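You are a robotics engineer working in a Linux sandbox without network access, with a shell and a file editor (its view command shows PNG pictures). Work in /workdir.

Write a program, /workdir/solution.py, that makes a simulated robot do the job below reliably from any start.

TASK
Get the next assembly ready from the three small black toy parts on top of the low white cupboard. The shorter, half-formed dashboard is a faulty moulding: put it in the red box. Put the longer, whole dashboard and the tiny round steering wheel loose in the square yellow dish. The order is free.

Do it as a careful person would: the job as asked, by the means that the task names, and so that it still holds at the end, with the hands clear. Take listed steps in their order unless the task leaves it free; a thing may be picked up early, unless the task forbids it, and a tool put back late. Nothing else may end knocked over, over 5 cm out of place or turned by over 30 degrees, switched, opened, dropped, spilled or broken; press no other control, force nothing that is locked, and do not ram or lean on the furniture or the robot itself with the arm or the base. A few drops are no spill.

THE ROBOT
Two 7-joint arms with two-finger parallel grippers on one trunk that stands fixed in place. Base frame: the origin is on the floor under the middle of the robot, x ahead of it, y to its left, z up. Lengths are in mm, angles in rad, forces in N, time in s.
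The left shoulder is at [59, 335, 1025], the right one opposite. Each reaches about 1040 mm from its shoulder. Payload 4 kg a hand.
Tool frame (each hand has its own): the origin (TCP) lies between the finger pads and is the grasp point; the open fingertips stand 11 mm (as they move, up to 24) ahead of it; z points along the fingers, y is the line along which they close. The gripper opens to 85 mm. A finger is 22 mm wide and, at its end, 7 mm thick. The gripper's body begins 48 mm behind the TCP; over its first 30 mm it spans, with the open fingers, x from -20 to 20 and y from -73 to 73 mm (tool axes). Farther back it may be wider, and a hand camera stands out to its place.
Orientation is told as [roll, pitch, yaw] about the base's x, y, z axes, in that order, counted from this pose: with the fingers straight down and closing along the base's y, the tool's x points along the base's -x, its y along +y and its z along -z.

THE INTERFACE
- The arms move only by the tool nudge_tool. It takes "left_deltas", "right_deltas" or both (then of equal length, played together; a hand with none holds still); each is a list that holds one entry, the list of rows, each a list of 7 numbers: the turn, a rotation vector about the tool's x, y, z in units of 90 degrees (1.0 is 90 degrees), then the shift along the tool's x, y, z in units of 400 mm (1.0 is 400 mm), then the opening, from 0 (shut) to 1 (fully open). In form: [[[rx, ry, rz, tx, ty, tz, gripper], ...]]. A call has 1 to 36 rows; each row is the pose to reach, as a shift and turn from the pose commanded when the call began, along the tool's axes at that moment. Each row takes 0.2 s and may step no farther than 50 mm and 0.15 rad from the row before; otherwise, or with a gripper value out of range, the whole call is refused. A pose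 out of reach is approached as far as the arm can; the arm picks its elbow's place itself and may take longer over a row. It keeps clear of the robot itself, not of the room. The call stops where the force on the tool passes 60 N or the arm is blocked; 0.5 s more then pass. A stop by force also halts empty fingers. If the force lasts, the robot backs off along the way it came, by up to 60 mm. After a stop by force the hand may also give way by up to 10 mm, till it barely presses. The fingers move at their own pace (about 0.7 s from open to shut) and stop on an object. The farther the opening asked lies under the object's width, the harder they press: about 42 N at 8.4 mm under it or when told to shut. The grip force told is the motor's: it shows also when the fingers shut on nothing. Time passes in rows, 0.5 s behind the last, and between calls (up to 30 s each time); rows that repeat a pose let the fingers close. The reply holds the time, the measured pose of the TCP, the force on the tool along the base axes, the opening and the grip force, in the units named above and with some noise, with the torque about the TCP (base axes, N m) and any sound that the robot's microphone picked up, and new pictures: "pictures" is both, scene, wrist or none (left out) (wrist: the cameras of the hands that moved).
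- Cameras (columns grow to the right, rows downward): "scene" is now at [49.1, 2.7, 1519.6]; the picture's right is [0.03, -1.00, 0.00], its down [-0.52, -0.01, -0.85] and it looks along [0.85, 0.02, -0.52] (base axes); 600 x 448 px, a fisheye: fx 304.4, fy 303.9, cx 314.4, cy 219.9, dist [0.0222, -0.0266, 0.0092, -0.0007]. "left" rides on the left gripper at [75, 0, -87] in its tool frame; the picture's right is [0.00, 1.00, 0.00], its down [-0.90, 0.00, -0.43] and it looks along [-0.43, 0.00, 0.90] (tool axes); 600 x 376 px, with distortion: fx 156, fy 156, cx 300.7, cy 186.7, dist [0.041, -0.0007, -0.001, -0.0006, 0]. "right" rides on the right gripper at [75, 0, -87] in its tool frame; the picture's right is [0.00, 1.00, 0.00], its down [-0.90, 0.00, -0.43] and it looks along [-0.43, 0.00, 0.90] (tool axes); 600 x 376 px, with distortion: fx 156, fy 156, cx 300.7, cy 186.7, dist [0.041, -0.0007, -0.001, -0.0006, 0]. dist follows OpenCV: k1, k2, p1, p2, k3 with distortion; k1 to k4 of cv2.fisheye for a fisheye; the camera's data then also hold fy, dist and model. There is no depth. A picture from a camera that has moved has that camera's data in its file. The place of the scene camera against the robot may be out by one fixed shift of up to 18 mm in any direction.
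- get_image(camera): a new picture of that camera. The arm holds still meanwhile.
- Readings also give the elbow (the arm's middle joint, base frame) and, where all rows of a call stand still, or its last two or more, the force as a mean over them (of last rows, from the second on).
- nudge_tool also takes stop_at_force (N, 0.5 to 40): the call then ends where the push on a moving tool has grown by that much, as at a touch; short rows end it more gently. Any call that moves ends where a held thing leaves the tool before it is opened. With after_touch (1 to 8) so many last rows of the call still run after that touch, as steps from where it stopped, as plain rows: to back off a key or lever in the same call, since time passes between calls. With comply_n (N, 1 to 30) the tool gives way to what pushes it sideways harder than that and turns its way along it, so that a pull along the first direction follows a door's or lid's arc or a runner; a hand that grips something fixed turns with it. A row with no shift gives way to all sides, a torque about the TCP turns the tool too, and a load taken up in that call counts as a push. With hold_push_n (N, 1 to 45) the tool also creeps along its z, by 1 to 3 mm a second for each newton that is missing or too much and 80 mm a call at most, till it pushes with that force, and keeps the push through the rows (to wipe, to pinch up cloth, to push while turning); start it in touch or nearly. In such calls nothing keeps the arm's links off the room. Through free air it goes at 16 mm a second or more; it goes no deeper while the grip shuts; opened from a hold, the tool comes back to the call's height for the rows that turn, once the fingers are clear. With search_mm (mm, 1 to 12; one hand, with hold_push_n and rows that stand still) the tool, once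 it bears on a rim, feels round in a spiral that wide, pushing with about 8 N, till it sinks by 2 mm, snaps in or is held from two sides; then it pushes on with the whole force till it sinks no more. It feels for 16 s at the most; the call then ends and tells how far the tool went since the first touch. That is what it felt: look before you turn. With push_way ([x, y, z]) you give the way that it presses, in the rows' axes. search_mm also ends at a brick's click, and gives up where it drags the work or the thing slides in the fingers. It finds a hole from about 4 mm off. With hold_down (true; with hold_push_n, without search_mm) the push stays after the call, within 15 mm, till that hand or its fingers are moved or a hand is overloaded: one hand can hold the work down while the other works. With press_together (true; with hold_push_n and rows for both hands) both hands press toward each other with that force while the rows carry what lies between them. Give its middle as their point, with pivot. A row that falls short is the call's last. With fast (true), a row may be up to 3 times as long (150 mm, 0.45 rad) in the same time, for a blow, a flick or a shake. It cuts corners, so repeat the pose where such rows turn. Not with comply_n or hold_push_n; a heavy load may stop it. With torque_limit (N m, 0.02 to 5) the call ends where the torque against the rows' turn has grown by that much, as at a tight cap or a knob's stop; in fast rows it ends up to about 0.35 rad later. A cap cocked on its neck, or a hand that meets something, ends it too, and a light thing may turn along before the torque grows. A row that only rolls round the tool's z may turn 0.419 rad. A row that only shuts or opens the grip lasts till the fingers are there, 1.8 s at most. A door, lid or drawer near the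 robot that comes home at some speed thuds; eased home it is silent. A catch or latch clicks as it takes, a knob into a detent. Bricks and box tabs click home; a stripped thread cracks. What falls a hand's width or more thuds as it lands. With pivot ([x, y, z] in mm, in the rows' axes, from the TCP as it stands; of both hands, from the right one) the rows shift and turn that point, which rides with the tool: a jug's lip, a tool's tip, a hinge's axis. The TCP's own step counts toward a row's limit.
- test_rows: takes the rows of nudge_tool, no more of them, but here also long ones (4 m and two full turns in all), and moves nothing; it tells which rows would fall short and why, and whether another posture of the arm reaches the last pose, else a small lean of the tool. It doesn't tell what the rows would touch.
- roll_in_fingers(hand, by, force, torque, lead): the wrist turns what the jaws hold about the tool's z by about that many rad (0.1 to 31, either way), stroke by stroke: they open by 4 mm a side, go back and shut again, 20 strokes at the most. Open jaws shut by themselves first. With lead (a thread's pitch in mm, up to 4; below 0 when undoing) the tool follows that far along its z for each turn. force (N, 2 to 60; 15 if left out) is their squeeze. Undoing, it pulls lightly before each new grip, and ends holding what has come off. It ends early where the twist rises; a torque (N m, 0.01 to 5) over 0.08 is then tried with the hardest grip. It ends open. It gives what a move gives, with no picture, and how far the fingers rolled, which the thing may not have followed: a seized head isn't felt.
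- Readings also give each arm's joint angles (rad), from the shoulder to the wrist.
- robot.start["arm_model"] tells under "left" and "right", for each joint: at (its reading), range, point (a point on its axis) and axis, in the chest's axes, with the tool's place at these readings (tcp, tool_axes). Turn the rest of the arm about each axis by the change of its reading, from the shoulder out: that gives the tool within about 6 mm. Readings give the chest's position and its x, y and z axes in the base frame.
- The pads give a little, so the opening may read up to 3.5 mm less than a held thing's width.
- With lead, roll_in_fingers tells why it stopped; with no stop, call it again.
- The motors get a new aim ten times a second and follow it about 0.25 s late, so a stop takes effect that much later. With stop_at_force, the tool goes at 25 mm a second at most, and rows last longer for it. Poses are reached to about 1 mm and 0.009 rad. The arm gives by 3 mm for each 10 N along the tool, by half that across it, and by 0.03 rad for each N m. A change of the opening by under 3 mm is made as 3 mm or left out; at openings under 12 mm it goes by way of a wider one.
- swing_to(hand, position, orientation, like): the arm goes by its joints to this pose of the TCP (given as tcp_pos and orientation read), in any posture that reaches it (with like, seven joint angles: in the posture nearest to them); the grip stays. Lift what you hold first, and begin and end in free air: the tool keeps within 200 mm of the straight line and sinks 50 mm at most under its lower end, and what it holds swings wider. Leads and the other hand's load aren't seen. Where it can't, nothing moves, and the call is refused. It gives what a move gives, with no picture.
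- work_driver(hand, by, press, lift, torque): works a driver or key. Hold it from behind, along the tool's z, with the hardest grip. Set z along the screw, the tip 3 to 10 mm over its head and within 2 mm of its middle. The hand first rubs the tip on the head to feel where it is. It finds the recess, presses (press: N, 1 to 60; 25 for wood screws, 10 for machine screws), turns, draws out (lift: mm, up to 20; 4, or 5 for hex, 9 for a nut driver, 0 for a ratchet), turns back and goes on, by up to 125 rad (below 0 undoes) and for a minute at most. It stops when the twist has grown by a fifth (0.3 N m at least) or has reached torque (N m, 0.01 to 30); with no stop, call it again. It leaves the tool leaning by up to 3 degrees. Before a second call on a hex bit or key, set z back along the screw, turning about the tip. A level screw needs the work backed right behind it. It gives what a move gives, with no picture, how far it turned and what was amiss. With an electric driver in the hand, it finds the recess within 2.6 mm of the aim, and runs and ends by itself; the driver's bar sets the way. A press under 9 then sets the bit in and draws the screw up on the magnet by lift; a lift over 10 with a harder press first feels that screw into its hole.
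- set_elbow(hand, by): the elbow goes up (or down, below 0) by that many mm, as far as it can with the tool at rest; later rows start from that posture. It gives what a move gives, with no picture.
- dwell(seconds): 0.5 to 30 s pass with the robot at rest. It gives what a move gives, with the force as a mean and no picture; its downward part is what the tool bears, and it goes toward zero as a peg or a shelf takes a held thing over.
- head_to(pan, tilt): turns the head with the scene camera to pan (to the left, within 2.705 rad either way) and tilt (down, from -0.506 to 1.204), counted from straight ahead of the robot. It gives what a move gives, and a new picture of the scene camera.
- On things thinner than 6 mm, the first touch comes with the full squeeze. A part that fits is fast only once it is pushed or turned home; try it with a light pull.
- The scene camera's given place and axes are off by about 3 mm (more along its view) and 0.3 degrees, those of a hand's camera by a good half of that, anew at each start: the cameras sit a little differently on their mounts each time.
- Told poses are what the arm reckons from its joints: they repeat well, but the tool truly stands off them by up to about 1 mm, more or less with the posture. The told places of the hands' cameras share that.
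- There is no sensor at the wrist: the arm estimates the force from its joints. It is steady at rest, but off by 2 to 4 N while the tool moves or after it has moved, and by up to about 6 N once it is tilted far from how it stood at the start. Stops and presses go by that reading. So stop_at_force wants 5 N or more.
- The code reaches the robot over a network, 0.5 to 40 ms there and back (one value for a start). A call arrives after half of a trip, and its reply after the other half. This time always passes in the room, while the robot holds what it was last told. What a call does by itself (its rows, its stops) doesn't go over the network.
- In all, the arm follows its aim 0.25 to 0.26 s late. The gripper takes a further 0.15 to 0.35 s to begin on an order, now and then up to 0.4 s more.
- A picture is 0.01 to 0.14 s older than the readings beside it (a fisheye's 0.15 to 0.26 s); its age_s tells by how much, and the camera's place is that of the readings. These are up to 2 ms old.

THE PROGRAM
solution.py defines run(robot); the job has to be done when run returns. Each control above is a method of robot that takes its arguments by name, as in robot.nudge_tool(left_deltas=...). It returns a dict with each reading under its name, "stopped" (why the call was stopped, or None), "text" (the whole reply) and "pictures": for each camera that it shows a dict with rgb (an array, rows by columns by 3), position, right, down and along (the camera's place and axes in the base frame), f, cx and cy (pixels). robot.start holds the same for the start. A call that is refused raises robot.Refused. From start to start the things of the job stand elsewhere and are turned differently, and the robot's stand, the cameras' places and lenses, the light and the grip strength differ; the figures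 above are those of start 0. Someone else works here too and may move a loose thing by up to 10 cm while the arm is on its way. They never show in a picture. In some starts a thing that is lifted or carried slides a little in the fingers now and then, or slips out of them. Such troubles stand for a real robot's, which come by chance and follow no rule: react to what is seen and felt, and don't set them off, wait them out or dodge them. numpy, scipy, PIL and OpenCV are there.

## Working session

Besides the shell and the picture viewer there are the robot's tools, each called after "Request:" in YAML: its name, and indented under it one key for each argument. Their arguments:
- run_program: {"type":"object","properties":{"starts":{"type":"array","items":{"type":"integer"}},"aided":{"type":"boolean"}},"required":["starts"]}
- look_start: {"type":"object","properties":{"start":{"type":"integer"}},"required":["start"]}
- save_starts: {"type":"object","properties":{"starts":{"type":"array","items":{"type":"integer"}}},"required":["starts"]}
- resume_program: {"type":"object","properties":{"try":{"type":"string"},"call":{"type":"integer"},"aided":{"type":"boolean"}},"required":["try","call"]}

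Start 0 reads:
clock: 0.0
left_tcp_pos: [429.6, 164.0, 1072.2]
left_orientation: [0.0, 0.0, 0.0]
left_ft_force: [0.0, 0.0, 0.0]
left_wrist_torque: [0.0, 0.0, 0.0]
left_grip_width: 85.3
left_gripper_force: 0.0
left_joint angles: [-0.239, 0.358, -0.939, 1.489, 0.29, 1.442, 2.435]
left_elbow: [196.9, 372.1, 1421.1]
right_tcp_pos: [411.1, -205.6, 1125.4]
right_orientation: [0.002, -0.002, 0.0]
right_ft_force: [0.0, 0.0, 0.0]
right_wrist_torque: [0.0, 0.0, 0.0]
right_grip_width: 85.3
right_gripper_force: 0.0
right_joint angles: [-0.508, 0.302, -1.159, 1.429, 0.276, 1.587, 2.513]
right_elbow: [160.0, -395.9, 1428.1]
chest position: [0.1, 0.0, 1024.9]
chest axes: [[1.0, 0.0, 0.0], [0.0, 1.0, 0.0], [0.0, 0.0, 1.0]]
head pan, tilt: [0.026, 0.552]
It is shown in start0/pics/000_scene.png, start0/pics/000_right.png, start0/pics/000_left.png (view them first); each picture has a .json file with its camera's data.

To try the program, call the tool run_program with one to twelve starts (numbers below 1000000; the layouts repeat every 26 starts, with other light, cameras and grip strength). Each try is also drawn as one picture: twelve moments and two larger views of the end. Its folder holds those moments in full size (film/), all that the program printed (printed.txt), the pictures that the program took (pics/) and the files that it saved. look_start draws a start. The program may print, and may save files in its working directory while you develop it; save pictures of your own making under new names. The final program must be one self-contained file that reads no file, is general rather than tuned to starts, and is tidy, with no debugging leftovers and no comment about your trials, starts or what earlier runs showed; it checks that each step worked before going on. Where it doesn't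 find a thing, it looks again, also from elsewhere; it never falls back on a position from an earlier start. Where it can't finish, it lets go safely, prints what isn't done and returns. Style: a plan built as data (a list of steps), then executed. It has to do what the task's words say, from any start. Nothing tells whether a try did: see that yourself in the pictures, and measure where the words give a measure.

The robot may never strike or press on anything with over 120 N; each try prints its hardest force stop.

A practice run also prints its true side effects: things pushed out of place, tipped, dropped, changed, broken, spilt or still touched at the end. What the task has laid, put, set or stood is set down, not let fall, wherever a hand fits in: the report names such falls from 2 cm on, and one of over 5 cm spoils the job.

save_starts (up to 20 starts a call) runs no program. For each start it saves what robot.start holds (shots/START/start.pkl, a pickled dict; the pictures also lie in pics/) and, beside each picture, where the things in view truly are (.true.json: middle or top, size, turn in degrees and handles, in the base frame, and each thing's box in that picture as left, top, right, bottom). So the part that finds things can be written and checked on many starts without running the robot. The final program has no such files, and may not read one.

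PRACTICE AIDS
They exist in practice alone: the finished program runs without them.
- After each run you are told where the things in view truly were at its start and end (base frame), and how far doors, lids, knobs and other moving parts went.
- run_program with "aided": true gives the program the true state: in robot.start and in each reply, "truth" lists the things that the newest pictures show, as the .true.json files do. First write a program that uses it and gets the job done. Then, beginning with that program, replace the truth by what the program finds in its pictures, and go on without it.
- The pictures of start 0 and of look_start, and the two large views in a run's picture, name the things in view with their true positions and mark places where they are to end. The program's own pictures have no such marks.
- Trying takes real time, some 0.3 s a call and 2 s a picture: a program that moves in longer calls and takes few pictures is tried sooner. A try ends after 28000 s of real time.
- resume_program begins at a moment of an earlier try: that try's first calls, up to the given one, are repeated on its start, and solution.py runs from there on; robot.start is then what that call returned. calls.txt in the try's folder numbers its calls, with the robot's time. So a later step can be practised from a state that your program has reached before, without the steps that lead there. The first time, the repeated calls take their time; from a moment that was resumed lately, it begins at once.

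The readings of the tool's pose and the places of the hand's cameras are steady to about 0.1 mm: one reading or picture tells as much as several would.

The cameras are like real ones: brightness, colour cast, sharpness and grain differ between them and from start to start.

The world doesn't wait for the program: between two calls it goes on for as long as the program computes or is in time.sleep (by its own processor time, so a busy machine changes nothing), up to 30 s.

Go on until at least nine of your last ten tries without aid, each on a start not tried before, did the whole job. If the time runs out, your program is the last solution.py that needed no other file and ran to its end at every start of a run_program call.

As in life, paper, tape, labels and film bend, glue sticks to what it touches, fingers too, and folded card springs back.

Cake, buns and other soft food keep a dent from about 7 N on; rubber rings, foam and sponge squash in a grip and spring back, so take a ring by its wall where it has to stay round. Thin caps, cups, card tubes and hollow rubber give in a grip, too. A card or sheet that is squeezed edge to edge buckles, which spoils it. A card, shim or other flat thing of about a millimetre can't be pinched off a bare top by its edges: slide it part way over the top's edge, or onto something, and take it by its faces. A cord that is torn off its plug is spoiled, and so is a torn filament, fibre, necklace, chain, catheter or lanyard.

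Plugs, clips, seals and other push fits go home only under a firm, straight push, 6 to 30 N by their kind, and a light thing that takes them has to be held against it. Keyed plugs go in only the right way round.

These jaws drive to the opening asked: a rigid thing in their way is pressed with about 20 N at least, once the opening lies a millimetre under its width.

```bash
cd /workdir; ls -laR . | head -50; cat start0/pics/*.json; nproc; python3 -c "import cv2, scipy, numpy, sys; print(cv2.__version__, scipy.__version__, numpy.__version__, sys.version)"
```

```text
.:
total 16
drwxr-xr-x  4 agent agent 4096 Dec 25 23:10 .
drwxr-xr-x 22 root  root  4096 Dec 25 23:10 ..
drwxr-xr-x  2 agent agent 4096 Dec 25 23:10 pics
drwxr-xr-x  3 agent agent 4096 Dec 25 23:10 start0

./pics:
total 8
drwxr-xr-x 2 agent agent 4096 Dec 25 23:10 .
drwxr-xr-x 4 agent agent 4096 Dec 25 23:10 ..

./start0:
total 12
drwxr-xr-x 3 agent agent 4096 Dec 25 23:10 .
drwxr-xr-x 4 agent agent 4096 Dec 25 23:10 ..
drwxr-xr-x 2 agent agent 4096 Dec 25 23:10 pics

./start0/pics:
total 924
drwxr-xr-x 2 agent agent   4096 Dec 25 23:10 .
drwxr-xr-x 3 agent agent   4096 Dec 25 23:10 ..
-rw-r--r-- 1 agent agent    272 Jan  1  1970 000_left.json
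-rw-r--r-- 1 agent agent 313426 Jan  1  1970 000_left.png
-rw-r--r-- 1 agent agent    271 Jan  1  1970 000_right.json
-rw-r--r-- 1 agent agent 283316 Jan  1  1970 000_right.png
-rw-r--r-- 1 agent agent    270 Jan  1  1970 000_scene.json
-rw-r--r-- 1 agent agent 321163 Jan  1  1970 000_scene.png
{"position": [354.2, 164.5, 1159.8], "right": [-0.0009, 1.0, -0.0003], "down": [0.9025, 0.0009, 0.4308], "along": [0.4308, 0.0001, -0.9025], "f": 156.0, "cx": 300.7, "cy": 186.7, "fy": 156.0, "dist": [0.041, -0.0007, -0.001, -0.0006, 0], "model": "radial", "age_s": 0.045}{"position": [337.0, -205.1, 1212.1], "right": [-0.0004, 1.0, 0.0025], "down": [0.902, -0.0007, 0.4318], "along": [0.4318, 0.0023, -0.902], "f": 156.0, "cx": 300.7, "cy": 186.7, "fy": 156.0, "dist": [0.041, -0.0007, -0.001, -0.0006, 0], "model": "radial", "age_s": 0.031}{"position": [49.1, 2.7, 1519.6], "right": [0.0257, -0.9997, 0.0], "down": [-0.5231, -0.0134, -0.8521], "along": [0.8519, 0.0219, -0.5233], "f": 304.4, "cx": 314.4, "cy": 219.9, "fy": 303.9, "dist": [0.0222, -0.0266, 0.0092, -0.0007], "model": "fisheye", "age_s": 0.187}2
4.12.0 1.16.1 2.3.5 3.13.15 (main, Aug  5 2026, 12:25:43) [GCC 15.3.0]
```

View /workdir/start0/pics/000_scene.png

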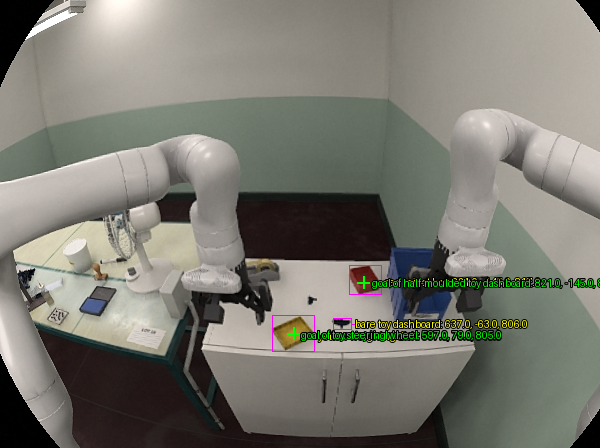

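View /workdir/start0/pics/000_right.png

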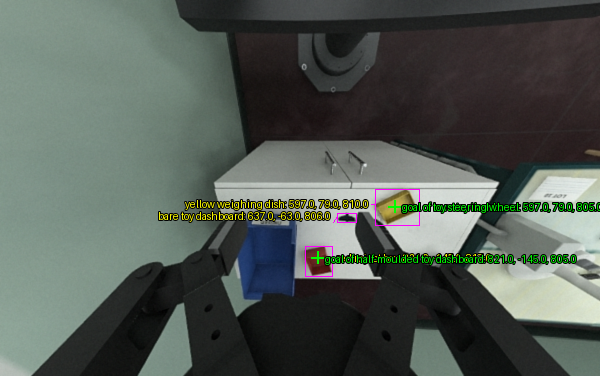

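View /workdir/start0/pics/000_left.png

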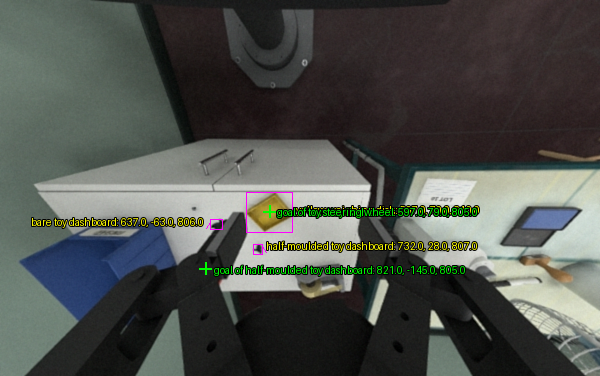

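Request:
save_starts:
  starts: [0,1,2,3,4,5,6,7,8,9,10,11,12,13,14,15,16,17,18,19]

```text
shots/0: start.pkl, pics/000_scene.true.json, pics/000_right.true.json, pics/000_left.true.json
shots/1: start.pkl, pics/000_scene.true.json, pics/000_right.true.json, pics/000_left.true.json
shots/2: start.pkl, pics/000_scene.true.json, pics/000_right.true.json, pics/000_left.true.json
shots/3: start.pkl, pics/000_scene.true.json, pics/000_right.true.json, pics/000_left.true.json
shots/4: start.pkl, pics/000_scene.true.json, pics/000_right.true.json, pics/000_left.true.json
shots/5: start.pkl, pics/000_scene.true.json, pics/000_right.true.json, pics/000_left.true.json
shots/6: start.pkl, pics/000_scene.true.json, pics/000_right.true.json, pics/000_left.true.json
shots/7: start.pkl, pics/000_scene.true.json, pics/000_right.true.json, pics/000_left.true.json
shots/8: start.pkl, pics/000_scene.true.json, pics/000_right.true.json, pics/000_left.true.json
shots/9: start.pkl, pics/000_scene.true.json, pics/000_right.true.json, pics/000_left.true.json
shots/10: start.pkl, pics/000_scene.true.json, pics/000_right.true.json, pics/000_left.true.json
shots/11: start.pkl, pics/000_scene.true.json, pics/000_right.true.json, pics/000_left.true.json
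shots/12: start.pkl, pics/000_scene.true.json, pics/000_right.true.json, pics/000_left.true.json
shots/13: start.pkl, pics/000_scene.true.json, pics/000_right.true.json, pics/000_left.true.json
shots/14: start.pkl, pics/000_scene.true.json, pics/000_right.true.json, pics/000_left.true.json
shots/15: start.pkl, pics/000_scene.true.json, pics/000_right.true.json, pics/000_left.true.json
shots/16: start.pkl, pics/000_scene.true.json, pics/000_right.true.json, pics/000_left.true.json
shots/17: start.pkl, pics/000_scene.true.json, pics/000_right.true.json, pics/000_left.true.json
shots/18: start.pkl, pics/000_scene.true.json, pics/000_right.true.json, pics/000_left.true.json
shots/19: start.pkl, pics/000_scene.true.json, pics/000_right.true.json, pics/000_left.true.json
```

```bash
cd /workdir; ls -R shots/0; for c in scene left right; do cat shots/0/pics/000_$c.true.json; echo; done; python3 -c "
import pickle
s=pickle.load(open('shots/0/start.pkl','rb'))
for k,v in s.items():
    if k=='pictures':
        for c,p in v.items(): print(c,{a:(b if a!='rgb' else b.shape) for a,b in p.items()})
    else: print(k,repr(v))
"
```

```text
shots/0:
pics
start.pkl

shots/0/pics:
000_left.json
000_left.png
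000_left.true.json
000_right.json
000_right.png
000_right.true.json
000_scene.json
000_scene.png
000_scene.true.json
{"time_s": 0.0, "things": [{"name": "half-moulded toy dashboard", "centre": [732.0, 28.0, 807.0], "size": [35.0, 16.0, 28.0], "yaw": 0.0, "tilt": 83, "foot_top_z": [796.0, 817.0]}, {"name": "red reject box", "centre": [821.0, -145.0, 817.0], "size": [94.0, 74.0, 35.0], "yaw": -163.0, "tilt": 0, "foot_top_z": [800.0, 835.0], "box": [349, 265, 381, 294]}, {"name": "bare toy dashboard", "centre": [637.0, -63.0, 806.0], "size": [55.0, 16.0, 28.0], "yaw": -89.0, "tilt": 86, "foot_top_z": [795.0, 817.0], "box": [333, 318, 351, 329]}, {"name": "yellow weighing dish", "centre": [597.0, 79.0, 810.0], "size": [94.0, 76.0, 20.0], "yaw": 124.0, "tilt": 0, "foot_top_z": [800.0, 820.0], "box": [272, 315, 314, 351]}]}
{"time_s": 0.0, "things": [{"name": "half-moulded toy dashboard", "centre": [732.0, 28.0, 807.0], "size": [35.0, 16.0, 28.0], "yaw": 0.0, "tilt": 83, "foot_top_z": [796.0, 817.0], "box": [253, 244, 262, 254]}, {"name": "red reject box", "centre": [821.0, -145.0, 817.0], "size": [94.0, 74.0, 35.0], "yaw": -163.0, "tilt": 0, "foot_top_z": [800.0, 835.0]}, {"name": "bare toy dashboard", "centre": [637.0, -63.0, 806.0], "size": [55.0, 16.0, 28.0], "yaw": -89.0, "tilt": 86, "foot_top_z": [795.0, 817.0], "box": [210, 219, 222, 229]}, {"name": "yellow weighing dish", "centre": [597.0, 79.0, 810.0], "size": [94.0, 76.0, 20.0], "yaw": 124.0, "tilt": 0, "foot_top_z": [800.0, 820.0], "box": [246, 192, 292, 232]}]}
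{"time_s": 0.0, "things": [{"name": "half-moulded toy dashboard", "centre": [732.0, 28.0, 807.0], "size": [35.0, 16.0, 28.0], "yaw": 0.0, "tilt": 83, "foot_top_z": [796.0, 817.0]}, {"name": "red reject box", "centre": [821.0, -145.0, 817.0], "size": [94.0, 74.0, 35.0], "yaw": -163.0, "tilt": 0, "foot_top_z": [800.0, 835.0], "box": [305, 246, 332, 276]}, {"name": "bare toy dashboard", "centre": [637.0, -63.0, 806.0], "size": [55.0, 16.0, 28.0], "yaw": -89.0, "tilt": 86, "foot_top_z": [795.0, 817.0], "box": [337, 213, 356, 222]}, {"name": "yellow weighing dish", "centre": [597.0, 79.0, 810.0], "size": [94.0, 76.0, 20.0], "yaw": 124.0, "tilt": 0, "foot_top_z": [800.0, 820.0], "box": [375, 189, 419, 225]}]}
stopped None
text 'clock: 0.0\nleft_tcp_pos: [429.6, 164.0, 1072.2]\nleft_orientation: [0.0, 0.0, 0.0]\nleft_ft_force: [0.0, 0.0, 0.0]\nleft_wrist_torque: [0.0, 0.0, 0.0]\nleft_grip_width: 85.3\nleft_gripper_force: 0.0\nleft_joint angles: [-0.239, 0.358, -0.939, 1.489, 0.29, 1.442, 2.435]\nleft_elbow: [196.9, 372.1, 1421.1]\nright_tcp_pos: [411.1, -205.6, 1125.4]\nright_orientation: [0.002, -0.002, 0.0]\nright_ft_force: [0.0, 0.0, 0.0]\nright_wrist_torque: [0.0, 0.0, 0.0]\nright_grip_width: 85.3\nright_gripper_force: 0.0\nright_joint angles: [-0.508, 0.302, -1.159, 1.429, 0.276, 1.587, 2.513]\nright_elbow: [160.0, -395.9, 1428.1]\nchest position: [0.1, 0.0, 1024.9]\nchest axes: [[1.0, 0.0, 0.0], [0.0, 1.0, 0.0], [0.0, 0.0, 1.0]]\nhead pan, tilt: [0.026, 0.552]'
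clock 0.0
left_tcp_pos [429.6, 164.0, 1072.2]
left_orientation [0.0, 0.0, 0.0]
left_ft_force [0.0, 0.0, 0.0]
left_wrist_torque [0.0, 0.0, 0.0]
left_grip_width 85.3
left_gripper_force 0.0
left_joint angles [-0.239, 0.358, -0.939, 1.489, 0.29, 1.442, 2.435]
left_elbow [196.9, 372.1, 1421.1]
right_tcp_pos [411.1, -205.6, 1125.4]
right_orientation [0.002, -0.002, 0.0]
right_ft_force [0.0, 0.0, 0.0]
right_wrist_torque [0.0, 0.0, 0.0]
right_grip_width 85.3
right_gripper_force 0.0
right_joint angles [-0.508, 0.302, -1.159, 1.429, 0.276, 1.587, 2.513]
right_elbow [160.0, -395.9, 1428.1]
chest position [0.1, 0.0, 1024.9]
chest axes [[1.0, 0.0, 0.0], [0.0, 1.0, 0.0], [0.0, 0.0, 1.0]]
head pan, tilt [0.026, 0.552]
scene {'position': array([  49.1,    2.7, 1519.6]), 'right': array([ 0.0257, -0.9997,  0.    ]), 'down': array([-0.5231, -0.0134, -0.8521]), 'along': array([ 0.8519,  0.0219, -0.5233]), 'f': 304.4, 'cx': 314.4, 'cy': 219.9, 'fy': 303.9, 'dist': array([ 0.0222, -0.0266,  0.0092, -0.0007]), 'model': 'fisheye', 'age_s': 0.187, 'rgb': (448, 600, 3)}
right {'position': array([ 337. , -205.1, 1212.1]), 'right': array([-4.0e-04,  1.0e+00,  2.5e-03]), 'down': array([ 9.020e-01, -7.000e-04,  4.318e-01]), 'along': array([ 0.4318,  0.0023, -0.902 ]), 'f': 156.0, 'cx': 300.7, 'cy': 186.7, 'fy': 156.0, 'dist': array([ 0.041 , -0.0007, -0.001 , -0.0006,  0.    ]), 'model': 'radial', 'age_s': 0.031, 'rgb': (376, 600, 3)}
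left {'position': array([ 354.2,  164.5, 1159.8]), 'right': array([-9.e-04,  1.e+00, -3.e-04]), 'down': array([9.025e-01, 9.000e-04, 4.308e-01]), 'along': array([ 4.308e-01,  1.000e-04, -9.025e-01]), 'f': 156.0, 'cx': 300.7, 'cy': 186.7, 'fy': 156.0, 'dist': array([ 0.041 , -0.0007, -0.001 , -0.0006,  0.    ]), 'model': 'radial', 'age_s': 0.045, 'rgb': (376, 600, 3)}
arm_model {'left': {'at': [-0.23928, 0.35832, -0.93951, 1.48842, 0.2892, 1.44129, 2.43439], 'range': [[-3.05433, 3.05433], [-2.19911, 2.19911], [-3.05433, 3.05433], [0.03491, 2.53073], [-3.05433, 3.05433], [-2.04204, 2.04204], [-3.05433, 3.05433]], 'point': [[60.0, 330.0, -128.4], [58.7, 335.2, 0.0], [128.9, 358.9, 197.0], [196.8, 371.6, 395.9], [350.1, 232.5, 370.7], [429.8, 164.2, 357.0], [429.7, 164.0, 189.6]], 'axis': [[0.0, 0.0, -1.0], [-0.2371, 0.9715, 0.0], [0.3406, 0.0831, 0.9365], [0.5946, 0.7526, -0.2831], [0.7539, -0.6442, -0.1292], [0.6496, 0.7603, -0.0002], [-0.0002, -0.0002, -1.0]], 'slides': [False, False, False, False, False, False, False], 'tcp': [429.7, 164.0, 47.5], 'tool_axes': [[-1.0, -0.0002, 0.0002], [-0.0002, 1.0, -0.0002], [-0.0002, -0.0002, -1.0]]}, 'right': {'at': [-0.50807, 0.30264, -1.15838, 1.42873, 0.27541, 1.58563, 2.5131], 'range': [[-3.05433, 3.05433], [-2.19911, 2.19911], [-3.05433, 3.05433], [0.03491, 2.53073], [-3.05433, 3.05433], [-2.04204, 2.04204], [-3.05433, 3.05433]], 'point': [[60.0, -330.0, -128.4], [57.4, -334.7, 0.0], [109.1, -370.8, 200.8], [160.2, -396.3, 403.4], [325.2, -268.9, 408.6], [410.8, -206.5, 410.4], [410.9, -206.0, 243.0]], 'axis': [[0.0, 0.0, 1.0], [0.4864, 0.8737, 0.0], [-0.2604, 0.145, -0.9546], [-0.5691, 0.7756, 0.2731], [-0.809, -0.5876, -0.0169], [-0.5877, 0.8091, 0.0012], [-0.001, -0.0022, 1.0]], 'slides': [False, False, False, False, False, False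, False], 'tcp': [411.0, -205.7, 100.9], 'tool_axes': [[-1.0, 0.0002, -0.001], [0.0002, 1.0, 0.0022], [0.001, 0.0022, -1.0]]}}
```

Request:
save_starts:
  starts: [20,21,22,23,24,25,26,27,52,53]

```text
shots/20: start.pkl, pics/000_scene.true.json, pics/000_right.true.json, pics/000_left.true.json
shots/21: start.pkl, pics/000_scene.true.json, pics/000_right.true.json, pics/000_left.true.json
shots/22: start.pkl, pics/000_scene.true.json, pics/000_right.true.json, pics/000_left.true.json
shots/23: start.pkl, pics/000_scene.true.json, pics/000_right.true.json, pics/000_left.true.json
shots/24: start.pkl, pics/000_scene.true.json, pics/000_right.true.json, pics/000_left.true.json
shots/25: start.pkl, pics/000_scene.true.json, pics/000_right.true.json, pics/000_left.true.json
shots/26: start.pkl, pics/000_scene.true.json, pics/000_right.true.json, pics/000_left.true.json
shots/27: start.pkl, pics/000_scene.true.json, pics/000_right.true.json, pics/000_left.true.json
shots/52: start.pkl, pics/000_scene.true.json, pics/000_right.true.json, pics/000_left.true.json
shots/53: start.pkl, pics/000_scene.true.json, pics/000_right.true.json, pics/000_left.true.json
```

```bash
cd /workdir; cat > summ.py <<'E'
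import json,glob,pickle,os
for s in sorted(map(int,os.listdir('shots'))):
    T={}
    for c in ['scene','left','right']:
        for t in json.load(open(f'shots/{s}/pics/000_{c}.true.json'))['things']:
            T.setdefault(t['name'],t)
    st=pickle.load(open(f'shots/{s}/start.pkl','rb'))
    print(s, st['left_tcp_pos'], st['right_tcp_pos'], st['head pan, tilt'], st['chest position'], st['pictures']['scene']['position'])
    for n,t in sorted(T.items()): print('    ',n,t['centre'],t['size'],t['yaw'],t['tilt'],t['foot_top_z'])
E
python3 summ.py
```

```text
0 [429.6, 164.0, 1072.2] [411.1, -205.6, 1125.4] [0.026, 0.552] [0.1, 0.0, 1024.9] [  49.1    2.7 1519.6]
     bare toy dashboard [637.0, -63.0, 806.0] [55.0, 16.0, 28.0] -89.0 86 [795.0, 817.0]
     half-moulded toy dashboard [732.0, 28.0, 807.0] [35.0, 16.0, 28.0] 0.0 83 [796.0, 817.0]
     red reject box [821.0, -145.0, 817.0] [94.0, 74.0, 35.0] -163.0 0 [800.0, 835.0]
     yellow weighing dish [597.0, 79.0, 810.0] [94.0, 76.0, 20.0] 124.0 0 [800.0, 820.0]
1 [419.2, 189.9, 1067.9] [358.5, -114.4, 1148.4] [0.515, 0.723] [-0.1, -0.1, 1025.0] [  29.    48.  1502.2]
     bare toy dashboard [687.0, -63.0, 806.0] [55.0, 16.0, 28.0] -89.0 86 [795.0, 817.0]
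     half-moulded toy dashboard [782.0, 27.0, 807.0] [35.0, 16.0, 28.0] 0.0 83 [796.0, 817.0]
     red reject box [873.0, -97.0, 817.0] [94.0, 74.0, 35.0] -46.0 0 [800.0, 835.0]
     yellow weighing dish [768.0, 214.0, 810.0] [94.0, 76.0, 20.0] -146.0 0 [800.0, 820.0]
2 [412.4, 203.4, 1087.1] [429.5, -164.2, 1126.3] [0.518, 1.042] [-0.2, 0.0, 1024.8] [  10.1   37.7 1474.2]
     bare toy dashboard [637.0, -113.0, 806.0] [55.0, 16.0, 28.0] -89.0 86 [795.0, 817.0]
     half-moulded toy dashboard [732.0, -23.0, 807.0] [35.0, 16.0, 28.0] 0.0 83 [796.0, 817.0]
     red reject box [878.0, -122.0, 817.0] [94.0, 74.0, 35.0] -133.0 0 [800.0, 835.0]
     yellow weighing dish [687.0, 152.0, 810.0] [94.0, 76.0, 20.0] -93.0 0 [800.0, 820.0]
3 [419.3, 189.5, 1090.7] [438.1, -139.2, 1099.3] [-0.169, 1.154] [0.1, 0.1, 1024.8] [   9.7  -11.3 1466.2]
     bare toy dashboard [637.0, -63.0, 806.0] [55.0, 16.0, 28.0] -89.0 86 [795.0, 817.0]
     half-moulded toy dashboard [732.0, 27.0, 807.0] [35.0, 16.0, 28.0] 0.0 83 [796.0, 817.0]
     parts bin [740.0, -300.0, 862.0] [150.0, 235.0, 125.0] -93.0 0 [800.0, 925.0]
     red reject box [855.0, -12.0, 817.0] [94.0, 74.0, 35.0] 16.0 0 [800.0, 835.0]
     yellow weighing dish [613.0, 206.0, 810.0] [94.0, 76.0, 20.0] -7.0 0 [800.0, 820.0]
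4 [425.2, 173.3, 1059.0] [421.9, -183.6, 1142.4] [0.079, 1.121] [-0.1, 0.0, 1024.9] [  13.3    5.5 1468.5]
     bare toy dashboard [637.0, -113.0, 806.0] [55.0, 16.0, 28.0] -89.0 86 [795.0, 817.0]
     half-moulded toy dashboard [732.0, -23.0, 807.0] [35.0, 16.0, 28.0] 0.0 83 [796.0, 817.0]
     red reject box [903.0, 4.0, 817.0] [94.0, 74.0, 35.0] -112.0 0 [800.0, 835.0]
     yellow weighing dish [601.0, 238.0, 810.0] [94.0, 76.0, 20.0] 33.0 0 [800.0, 820.0]
5 [423.1, 179.4, 1094.8] [466.8, -278.4, 1078.2] [0.058, 1.007] [0.2, 0.0, 1024.9] [  22.8    4.6 1476.9]
     bare toy dashboard [637.0, -163.0, 806.0] [55.0, 16.0, 28.0] -89.0 86 [795.0, 817.0]
     parts bin [740.0, -400.0, 862.0] [150.0, 235.0, 125.0] -93.0 0 [800.0, 925.0]
     red reject box [863.0, -14.0, 817.0] [94.0, 74.0, 35.0] -173.0 0 [800.0, 835.0]
     yellow weighing dish [622.0, -41.0, 810.0] [94.0, 76.0, 20.0] -94.0 0 [800.0, 820.0]
6 [430.0, 162.9, 1139.1] [409.9, -208.4, 1083.6] [-0.035, 0.449] [-0.1, -0.0, 1024.8] [  52.1   -3.8 1530.5]
     bare toy dashboard [687.0, -163.0, 806.0] [55.0, 16.0, 28.0] -89.0 86 [795.0, 817.0]
     half-moulded toy dashboard [782.0, -72.0, 807.0] [35.0, 16.0, 28.0] 0.0 83 [796.0, 817.0]
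     red reject box [926.0, -53.0, 817.0] [94.0, 74.0, 35.0] 8.0 0 [800.0, 835.0]
     yellow weighing dish [740.0, 194.0, 810.0] [94.0, 76.0, 20.0] 18.0 0 [800.0, 820.0]
7 [480.7, 254.9, 1066.4] [440.2, -133.9, 1109.2] [0.522, 1.112] [-0.1, -0.1, 1024.7] [   4.9   35.1 1469. ]
     bare toy dashboard [687.0, -113.0, 806.0] [55.0, 16.0, 28.0] -89.0 86 [795.0, 817.0]
     half-moulded toy dashboard [782.0, -23.0, 807.0] [35.0, 16.0, 28.0] 0.0 83 [796.0, 817.0]
     lot card [610.0, 510.0, 761.0] [127.0, 76.0, 2.0] -94.0 0 [760.0, 762.0]
     red reject box [927.0, -6.0, 817.0] [94.0, 74.0, 35.0] 135.0 0 [800.0, 835.0]
     yellow weighing dish [712.0, 233.0, 810.0] [94.0, 76.0, 20.0] 45.0 0 [800.0, 820.0]
8 [438.1, 138.5, 1105.3] [356.5, -120.9, 1155.0] [0.185, 0.918] [-0.1, 0.1, 1024.9] [  27.9   15.7 1484.2]
     bare toy dashboard [637.0, -63.0, 806.0] [55.0, 16.0, 28.0] -89.0 86 [795.0, 817.0]
     half-moulded toy dashboard [732.0, 27.0, 807.0] [35.0, 16.0, 28.0] 0.0 83 [796.0, 817.0]
     red reject box [733.0, -96.0, 817.0] [94.0, 74.0, 35.0] -150.0 0 [800.0, 835.0]
     yellow weighing dish [611.0, 112.0, 810.0] [94.0, 76.0, 20.0] -121.0 0 [800.0, 820.0]
9 [422.5, 181.3, 1110.7] [415.1, -197.7, 1150.3] [0.415, 0.414] [-0.1, 0.0, 1024.8] [  43.7   44.  1534.2]
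     bare toy dashboard [737.0, -163.0, 806.0] [55.0, 16.0, 28.0] -89.0 86 [795.0, 817.0]
     half-moulded toy dashboard [832.0, -73.0, 807.0] [35.0, 16.0, 28.0] 0.0 83 [796.0, 817.0]
     red reject box [947.0, -81.0, 817.0] [94.0, 74.0, 35.0] -30.0 0 [800.0, 835.0]
     yellow weighing dish [808.0, 59.0, 810.0] [94.0, 76.0, 20.0] -115.0 0 [800.0, 820.0]
10 [426.8, 172.3, 1080.2] [461.7, -287.0, 1080.1] [0.157, 0.382] [-0.0, 0.0, 1024.9] [  52.1   17.1 1537.8]
     bare toy dashboard [687.0, -113.0, 806.0] [55.0, 16.0, 28.0] -89.0 86 [795.0, 817.0]
     half-moulded toy dashboard [782.0, -23.0, 807.0] [35.0, 16.0, 28.0] 0.0 83 [796.0, 817.0]
     parts bin [790.0, -350.0, 862.0] [150.0, 235.0, 125.0] -93.0 0 [800.0, 925.0]
     red reject box [817.0, -172.0, 817.0] [94.0, 74.0, 35.0] -130.0 0 [800.0, 835.0]
     yellow weighing dish [746.0, 78.0, 810.0] [94.0, 76.0, 20.0] -28.0 0 [800.0, 820.0]
11 [433.1, 154.7, 1107.5] [474.9, -264.8, 1075.8] [0.49, 0.667] [0.1, 0.0, 1024.8] [  32.5   47.3 1507.7]
     bare toy dashboard [687.0, -113.0, 806.0] [55.0, 16.0, 28.0] -89.0 86 [795.0, 817.0]
     half-moulded toy dashboard [782.0, -23.0, 807.0] [35.0, 16.0, 28.0] 0.0 83 [796.0, 817.0]
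     parts bin [790.0, -350.0, 862.0] [150.0, 235.0, 125.0] -93.0 0 [800.0, 925.0]
     red reject box [892.0, -163.0, 817.0] [94.0, 74.0, 35.0] 70.0 0 [800.0, 835.0]
     yellow weighing dish [667.0, 241.0, 810.0] [94.0, 76.0, 20.0] -43.0 0 [800.0, 820.0]
12 [417.0, 194.6, 1116.0] [439.2, -136.9, 1131.5] [0.206, 0.492] [-0.1, 0.1, 1024.7] [  48.8   21.8 1525.8]
     bare toy dashboard [737.0, -63.0, 806.0] [55.0, 16.0, 28.0] -89.0 86 [795.0, 817.0]
     half-moulded toy dashboard [832.0, 27.0, 807.0] [35.0, 16.0, 28.0] 0.0 83 [796.0, 817.0]
     red reject box [897.0, -49.0, 817.0] [94.0, 74.0, 35.0] -3.0 0 [800.0, 835.0]
     yellow weighing dish [810.0, 177.0, 810.0] [94.0, 76.0, 20.0] -27.0 0 [800.0, 820.0]
13 [397.9, 232.0, 1116.0] [354.1, -126.2, 1152.9] [0.037, 0.532] [-0.1, 0.2, 1024.8] [  49.6    3.9 1521.4]
     bare toy dashboard [687.0, -63.0, 806.0] [55.0, 16.0, 28.0] -89.0 86 [795.0, 817.0]
     half-moulded toy dashboard [782.0, 27.0, 807.0] [35.0, 16.0, 28.0] 0.0 83 [796.0, 817.0]
     red reject box [803.0, -76.0, 817.0] [94.0, 74.0, 35.0] 9.0 0 [800.0, 835.0]
     yellow weighing dish [663.0, 249.0, 810.0] [94.0, 76.0, 20.0] 97.0 0 [800.0, 820.0]
14 [421.6, 183.4, 1070.7] [406.7, -214.3, 1105.0] [-0.419, 0.639] [0.1, -0.0, 1024.7] [  36.9  -41.4 1510.5]
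     bare toy dashboard [637.0, -113.0, 806.0] [55.0, 16.0, 28.0] -89.0 86 [795.0, 817.0]
     half-moulded toy dashboard [732.0, -23.0, 807.0] [35.0, 16.0, 28.0] 0.0 83 [796.0, 817.0]
     red reject box [861.0, -42.0, 817.0] [94.0, 74.0, 35.0] 64.0 0 [800.0, 835.0]
     yellow weighing dish [640.0, 124.0, 810.0] [94.0, 76.0, 20.0] 68.0 0 [800.0, 820.0]
15 [434.2, 153.0, 1062.2] [383.6, -254.9, 1124.4] [-0.012, 0.646] [0.0, 0.1, 1024.8] [ 4.5300e+01 -1.2000e+00  1.5098e+03]
     bare toy dashboard [687.0, -163.0, 806.0] [55.0, 16.0, 28.0] -89.0 86 [795.0, 817.0]
     half-moulded toy dashboard [782.0, -73.0, 807.0] [35.0, 16.0, 28.0] 0.0 83 [796.0, 817.0]
     red reject box [867.0, -202.0, 817.0] [94.0, 74.0, 35.0] 123.0 0 [800.0, 835.0]
     yellow weighing dish [748.0, 47.0, 810.0] [94.0, 76.0, 20.0] -76.0 0 [800.0, 820.0]
16 [415.9, 194.9, 1116.6] [425.0, -174.3, 1119.7] [0.187, 0.654] [-0.1, 0.1, 1025.0] [  43.2   18.8 1508.9]
     bare toy dashboard [637.0, -113.0, 806.0] [55.0, 16.0, 28.0] -89.0 86 [795.0, 817.0]
     half-moulded toy dashboard [732.0, -23.0, 807.0] [35.0, 16.0, 28.0] 0.0 83 [796.0, 817.0]
     red reject box [882.0, -37.0, 817.0] [94.0, 74.0, 35.0] -133.0 0 [800.0, 835.0]
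     yellow weighing dish [606.0, 248.0, 810.0] [94.0, 76.0, 20.0] -43.0 0 [800.0, 820.0]
17 [507.6, 194.6, 1053.7] [476.1, -262.1, 1047.7] [-0.122, 1.066] [-0.1, -0.1, 1024.7] [  17.5   -9.  1472.3]
     bare toy dashboard [637.0, -163.0, 806.0] [55.0, 16.0, 28.0] -89.0 86 [795.0, 817.0]
     fume fan plug [705.0, 412.0, 835.0] [36.0, 40.0, 43.0] 180.0 90 [815.0, 855.0]
     half-moulded toy dashboard [732.0, -73.0, 807.0] [35.0, 16.0, 28.0] 0.0 83 [796.0, 817.0]
     lot card [560.0, 460.0, 761.0] [127.0, 76.0, 2.0] -94.0 0 [760.0, 762.0]
     parts bin [740.0, -400.0, 862.0] [150.0, 235.0, 125.0] -93.0 0 [800.0, 925.0]
     red reject box [894.0, -114.0, 817.0] [94.0, 74.0, 35.0] -24.0 0 [800.0, 835.0]
     tape dispenser [840.0, 120.0, 836.0] [150.0, 58.0, 72.0] -80.0 0 [800.0, 872.0]
     yellow weighing dish [617.0, 141.0, 810.0] [94.0, 76.0, 20.0] -15.0 0 [800.0, 820.0]
18 [427.6, 167.7, 1136.0] [435.5, -147.0, 1076.3] [-0.284, 0.499] [0.0, 0.0, 1024.9] [  46.5  -30.  1525.1]
     bare toy dashboard [687.0, -63.0, 806.0] [55.0, 16.0, 28.0] -89.0 86 [795.0, 817.0]
     half-moulded toy dashboard [782.0, 28.0, 807.0] [35.0, 16.0, 28.0] 0.0 83 [796.0, 817.0]
     red reject box [898.0, 6.0, 817.0] [94.0, 74.0, 35.0] -80.0 0 [800.0, 835.0]
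     yellow weighing dish [658.0, 250.0, 810.0] [94.0, 76.0, 20.0] 18.0 0 [800.0, 820.0]
19 [421.9, 181.9, 1134.1] [467.6, -278.2, 1067.6] [0.358, 0.913] [0.0, 0.1, 1025.0] [  24.4   30.  1484.6]
     bare toy dashboard [737.0, -163.0, 806.0] [55.0, 16.0, 28.0] -89.0 86 [795.0, 817.0]
     half-moulded toy dashboard [832.0, -73.0, 807.0] [35.0, 16.0, 28.0] 0.0 83 [796.0, 817.0]
     red reject box [959.0, -165.0, 817.0] [94.0, 74.0, 35.0] -167.0 0 [800.0, 835.0]
     yellow weighing dish [763.0, 41.0, 810.0] [94.0, 76.0, 20.0] 22.0 0 [800.0, 820.0]
20 [466.6, 279.9, 1091.9] [363.3, -99.0, 1144.9] [0.127, 0.689] [0.1, -0.0, 1024.8] [  42.5   12.6 1505.4]
     bare toy dashboard [737.0, -63.0, 806.0] [55.0, 16.0, 28.0] -89.0 86 [795.0, 817.0]
     half-moulded toy dashboard [832.0, 28.0, 807.0] [35.0, 16.0, 28.0] 0.0 83 [796.0, 817.0]
     red reject box [850.0, -64.0, 817.0] [94.0, 74.0, 35.0] 47.0 0 [800.0, 835.0]
     yellow weighing dish [818.0, 272.0, 810.0] [94.0, 76.0, 20.0] 165.0 0 [800.0, 820.0]
21 [447.4, 106.0, 1053.3] [411.8, -204.8, 1142.4] [-0.482, 0.733] [-0.1, 0.1, 1024.9] [  29.9  -44.9 1501.1]
     bare toy dashboard [737.0, -163.0, 806.0] [55.0, 16.0, 28.0] -89.0 86 [795.0, 817.0]
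     half-moulded toy dashboard [832.0, -73.0, 807.0] [35.0, 16.0, 28.0] 0.0 83 [796.0, 817.0]
     red reject box [945.0, -58.0, 817.0] [94.0, 74.0, 35.0] -179.0 0 [800.0, 835.0]
     yellow weighing dish [772.0, 61.0, 810.0] [94.0, 76.0, 20.0] 11.0 0 [800.0, 820.0]
22 [436.5, 144.3, 1045.9] [507.8, -193.4, 1052.3] [0.124, 0.894] [-0.1, 0.2, 1024.8] [  30.6   10.9 1486.3]
     bare toy dashboard [687.0, -113.0, 806.0] [55.0, 16.0, 28.0] -89.0 86 [795.0, 817.0]
     half-moulded toy dashboard [782.0, -23.0, 807.0] [35.0, 16.0, 28.0] 0.0 83 [796.0, 817.0]
     parts bin [790.0, -350.0, 862.0] [150.0, 235.0, 125.0] -93.0 0 [800.0, 925.0]
     red reject box [843.0, -109.0, 817.0] [94.0, 74.0, 35.0] -130.0 0 [800.0, 835.0]
     yellow weighing dish [642.0, 182.0, 810.0] [94.0, 76.0, 20.0] -177.0 0 [800.0, 820.0]
23 [430.0, 162.4, 1121.6] [430.1, -161.9, 1066.9] [0.047, 1.021] [0.2, 0.0, 1024.7] [  21.7    3.6 1475.8]
     bare toy dashboard [687.0, -163.0, 806.0] [55.0, 16.0, 28.0] -89.0 86 [795.0, 817.0]
     half-moulded toy dashboard [782.0, -73.0, 807.0] [35.0, 16.0, 28.0] 0.0 83 [796.0, 817.0]
     red reject box [844.0, -217.0, 817.0] [94.0, 74.0, 35.0] 40.0 0 [800.0, 835.0]
     yellow weighing dish [675.0, 184.0, 810.0] [94.0, 76.0, 20.0] -12.0 0 [800.0, 820.0]
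24 [355.1, 124.7, 1153.5] [412.3, -203.5, 1083.3] [0.209, 1.051] [0.1, -0.2, 1024.7] [  17.7   15.6 1473.5]
     bare toy dashboard [687.0, -63.0, 806.0] [55.0, 16.0, 28.0] -89.0 86 [795.0, 817.0]
     half-moulded toy dashboard [782.0, 27.0, 807.0] [35.0, 16.0, 28.0] 0.0 83 [796.0, 817.0]
     red reject box [938.0, -62.0, 817.0] [94.0, 74.0, 35.0] -129.0 0 [800.0, 835.0]
     yellow weighing dish [745.0, 140.0, 810.0] [94.0, 76.0, 20.0] 82.0 0 [800.0, 820.0]
25 [428.3, 167.1, 1143.6] [476.6, -261.3, 1059.4] [-0.283, 1.028] [0.0, 0.1, 1024.5] [  18.1  -21.5 1475.3]
     bare toy dashboard [637.0, -163.0, 806.0] [55.0, 16.0, 28.0] -89.0 86 [795.0, 817.0]
     parts bin [740.0, -400.0, 862.0] [150.0, 235.0, 125.0] -93.0 0 [800.0, 925.0]
     red reject box [779.0, -245.0, 817.0] [94.0, 74.0, 35.0] -42.0 0 [800.0, 835.0]
     yellow weighing dish [704.0, 190.0, 810.0] [94.0, 76.0, 20.0] 174.0 0 [800.0, 820.0]
26 [432.2, 157.0, 1065.8] [410.9, -207.3, 1092.0] [-0.026, 0.848] [0.1, -0.0, 1024.9] [  34.1   -2.3 1490.3]
     bare toy dashboard [637.0, -63.0, 806.0] [55.0, 16.0, 28.0] -89.0 86 [795.0, 817.0]
     half-moulded toy dashboard [732.0, 27.0, 807.0] [35.0, 16.0, 28.0] 0.0 83 [796.0, 817.0]
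     parts bin [740.0, -300.0, 862.0] [150.0, 235.0, 125.0] -93.0 0 [800.0, 925.0]
     red reject box [821.0, -145.0, 817.0] [94.0, 74.0, 35.0] -163.0 0 [800.0, 835.0]
     yellow weighing dish [597.0, 79.0, 810.0] [94.0, 76.0, 20.0] 124.0 0 [800.0, 820.0]
27 [411.6, 205.4, 1128.5] [432.2, -155.5, 1074.8] [-0.278, 0.613] [-0.2, 0.1, 1024.9] [  42.8  -28.1 1513.2]
     bare toy dashboard [687.0, -63.0, 806.0] [55.0, 16.0, 28.0] -89.0 86 [795.0, 817.0]
     half-moulded toy dashboard [782.0, 27.0, 807.0] [35.0, 16.0, 28.0] 0.0 83 [796.0, 817.0]
     red reject box [873.0, -97.0, 817.0] [94.0, 74.0, 35.0] -46.0 0 [800.0, 835.0]
     yellow weighing dish [768.0, 214.0, 810.0] [94.0, 76.0, 20.0] -146.0 0 [800.0, 820.0]
52 [425.3, 174.4, 1088.1] [413.9, -199.6, 1116.2] [-0.45, 0.524] [-0.1, -0.1, 1024.8] [  39.5  -46.1 1522.5]
     bare toy dashboard [637.0, -63.0, 806.0] [55.0, 16.0, 28.0] -89.0 86 [795.0, 817.0]
     half-moulded toy dashboard [732.0, 28.0, 807.0] [35.0, 16.0, 28.0] 0.0 83 [796.0, 817.0]
     parts bin [740.0, -300.0, 862.0] [150.0, 235.0, 125.0] -93.0 0 [800.0, 925.0]
     red reject box [821.0, -145.0, 817.0] [94.0, 74.0, 35.0] -163.0 0 [800.0, 835.0]
     yellow weighing dish [597.0, 79.0, 810.0] [94.0, 76.0, 20.0] 124.0 0 [800.0, 820.0]
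53 [495.5, 223.6, 1062.7] [415.8, -197.7, 1131.8] [0.237, 0.38] [-0.2, -0.2, 1024.9] [  50.5   25.8 1537.8]
     bare toy dashboard [687.0, -63.0, 806.0] [55.0, 16.0, 28.0] -89.0 86 [795.0, 817.0]
     red reject box [873.0, -97.0, 817.0] [94.0, 74.0, 35.0] -46.0 0 [800.0, 835.0]
     yellow weighing dish [768.0, 214.0, 810.0] [94.0, 76.0, 20.0] -146.0 0 [800.0, 820.0]
```

```bash
cd /workdir; mkdir -p view; cat > mont.py <<'E'
import pickle,cv2,numpy as np
for k,ss in enumerate([range(0,6),range(6,12),range(12,18),range(18,24)]):
    ims=[]
    for s in ss:
        st=pickle.load(open(f'shots/{s}/start.pkl','rb'))
        im=st['pictures']['scene']['rgb'][:,:,::-1].copy()
        cv2.putText(im,str(s),(10,30),0,1,(0,255,0),2)
        ims.append(im)
    cv2.imwrite(f'view/m{k}.png',np.vstack([np.hstack(ims[:3]),np.hstack(ims[3:])]))
E
python3 mont.py
```

```text
(no output)
```

View /workdir/view/m0.png

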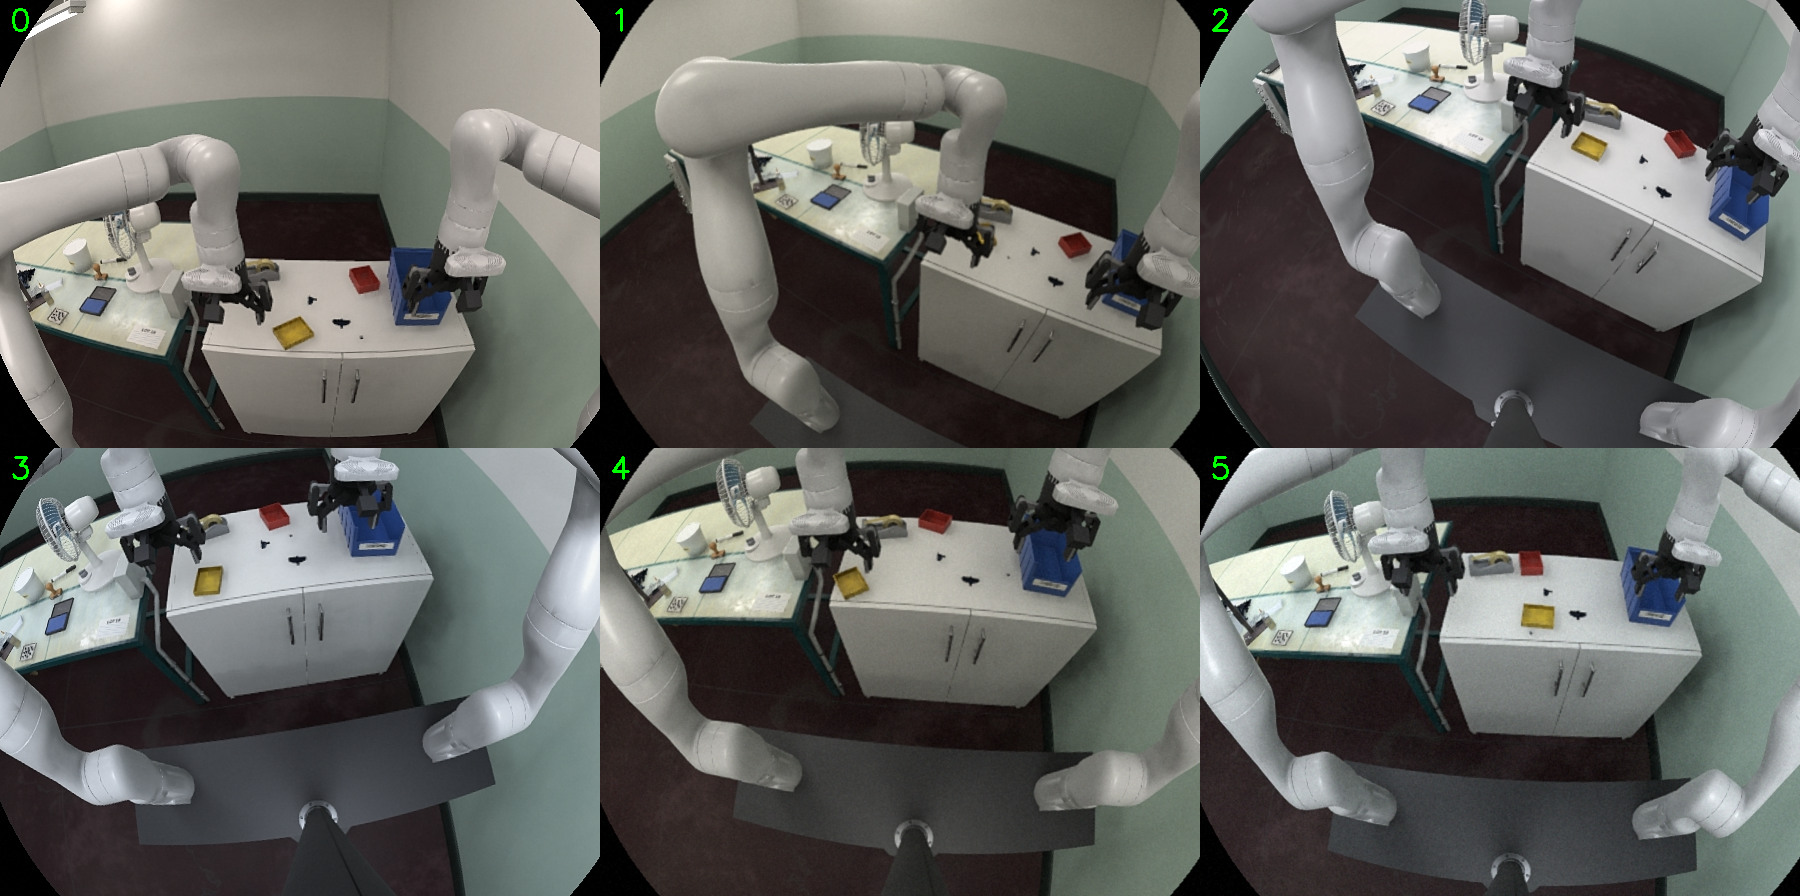

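```bash
cd /workdir; cat > geo.py <<'E'
import numpy as np, cv2
def project(pic, P):
    P=np.asarray(P,float); d=P-pic['position']
    x=d@pic['right']; y=d@pic['down']; z=d@pic['along']
    k=pic['dist']
    if pic['model']=='fisheye':
        r=np.hypot(x,y); th=np.arctan2(r,z); t2=th*th
        s=th*(1+t2*(k[0]+t2*(k[1]+t2*(k[2]+t2*k[3]))))/np.maximum(r,1e-9)
        a,b=x*s,y*s
    else:
        zz=np.maximum(z,1e-3); a,b=x/zz,y/zz; r2=np.minimum(a*a+b*b,9)
        g=1+r2*(k[0]+r2*(k[1]+r2*k[4]))
        a,b=a*g+2*k[2]*a*b+k[3]*(r2+2*a*a), b*g+k[2]*(r2+2*b*b)+2*k[3]*a*b
    return np.stack([pic['cx']+pic['f']*a,pic['cy']+pic['fy']*b],-1)
def topview(pic,x0,x1,y0,y1,z,res):
    xs=np.arange(x1,x0,-res); ys=np.arange(y1,y0,-res)
    X,Y=np.meshgrid(xs,ys,indexing='ij')
    uv=project(pic,np.stack([X,Y,np.full_like(X,z)],-1)).astype(np.float32)
    return cv2.remap(pic['rgb'],uv[...,0],uv[...,1],cv2.INTER_CUBIC)
E
cat > mont2.py <<'E'
import pickle,cv2,numpy as np
from geo import *
ims=[]
for s in range(26):
    st=pickle.load(open(f'shots/{s}/start.pkl','rb'))
    im=topview(st['pictures']['scene'],480,1080,-560,440,800,1.6)[:,:,::-1].copy()
    cv2.putText(im,str(s),(10,30),0,1,(0,255,0),2)
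    ims.append(im)
ims+= [ims[0]*0]
for k in range(3):
    q=ims[9*k:9*k+9]
    cv2.imwrite(f'view/t{k}.png',np.vstack([np.hstack(q[i*3:i*3+3]) for i in range(3)]))
E
python3 mont2.py
```

```text
(no output)
```

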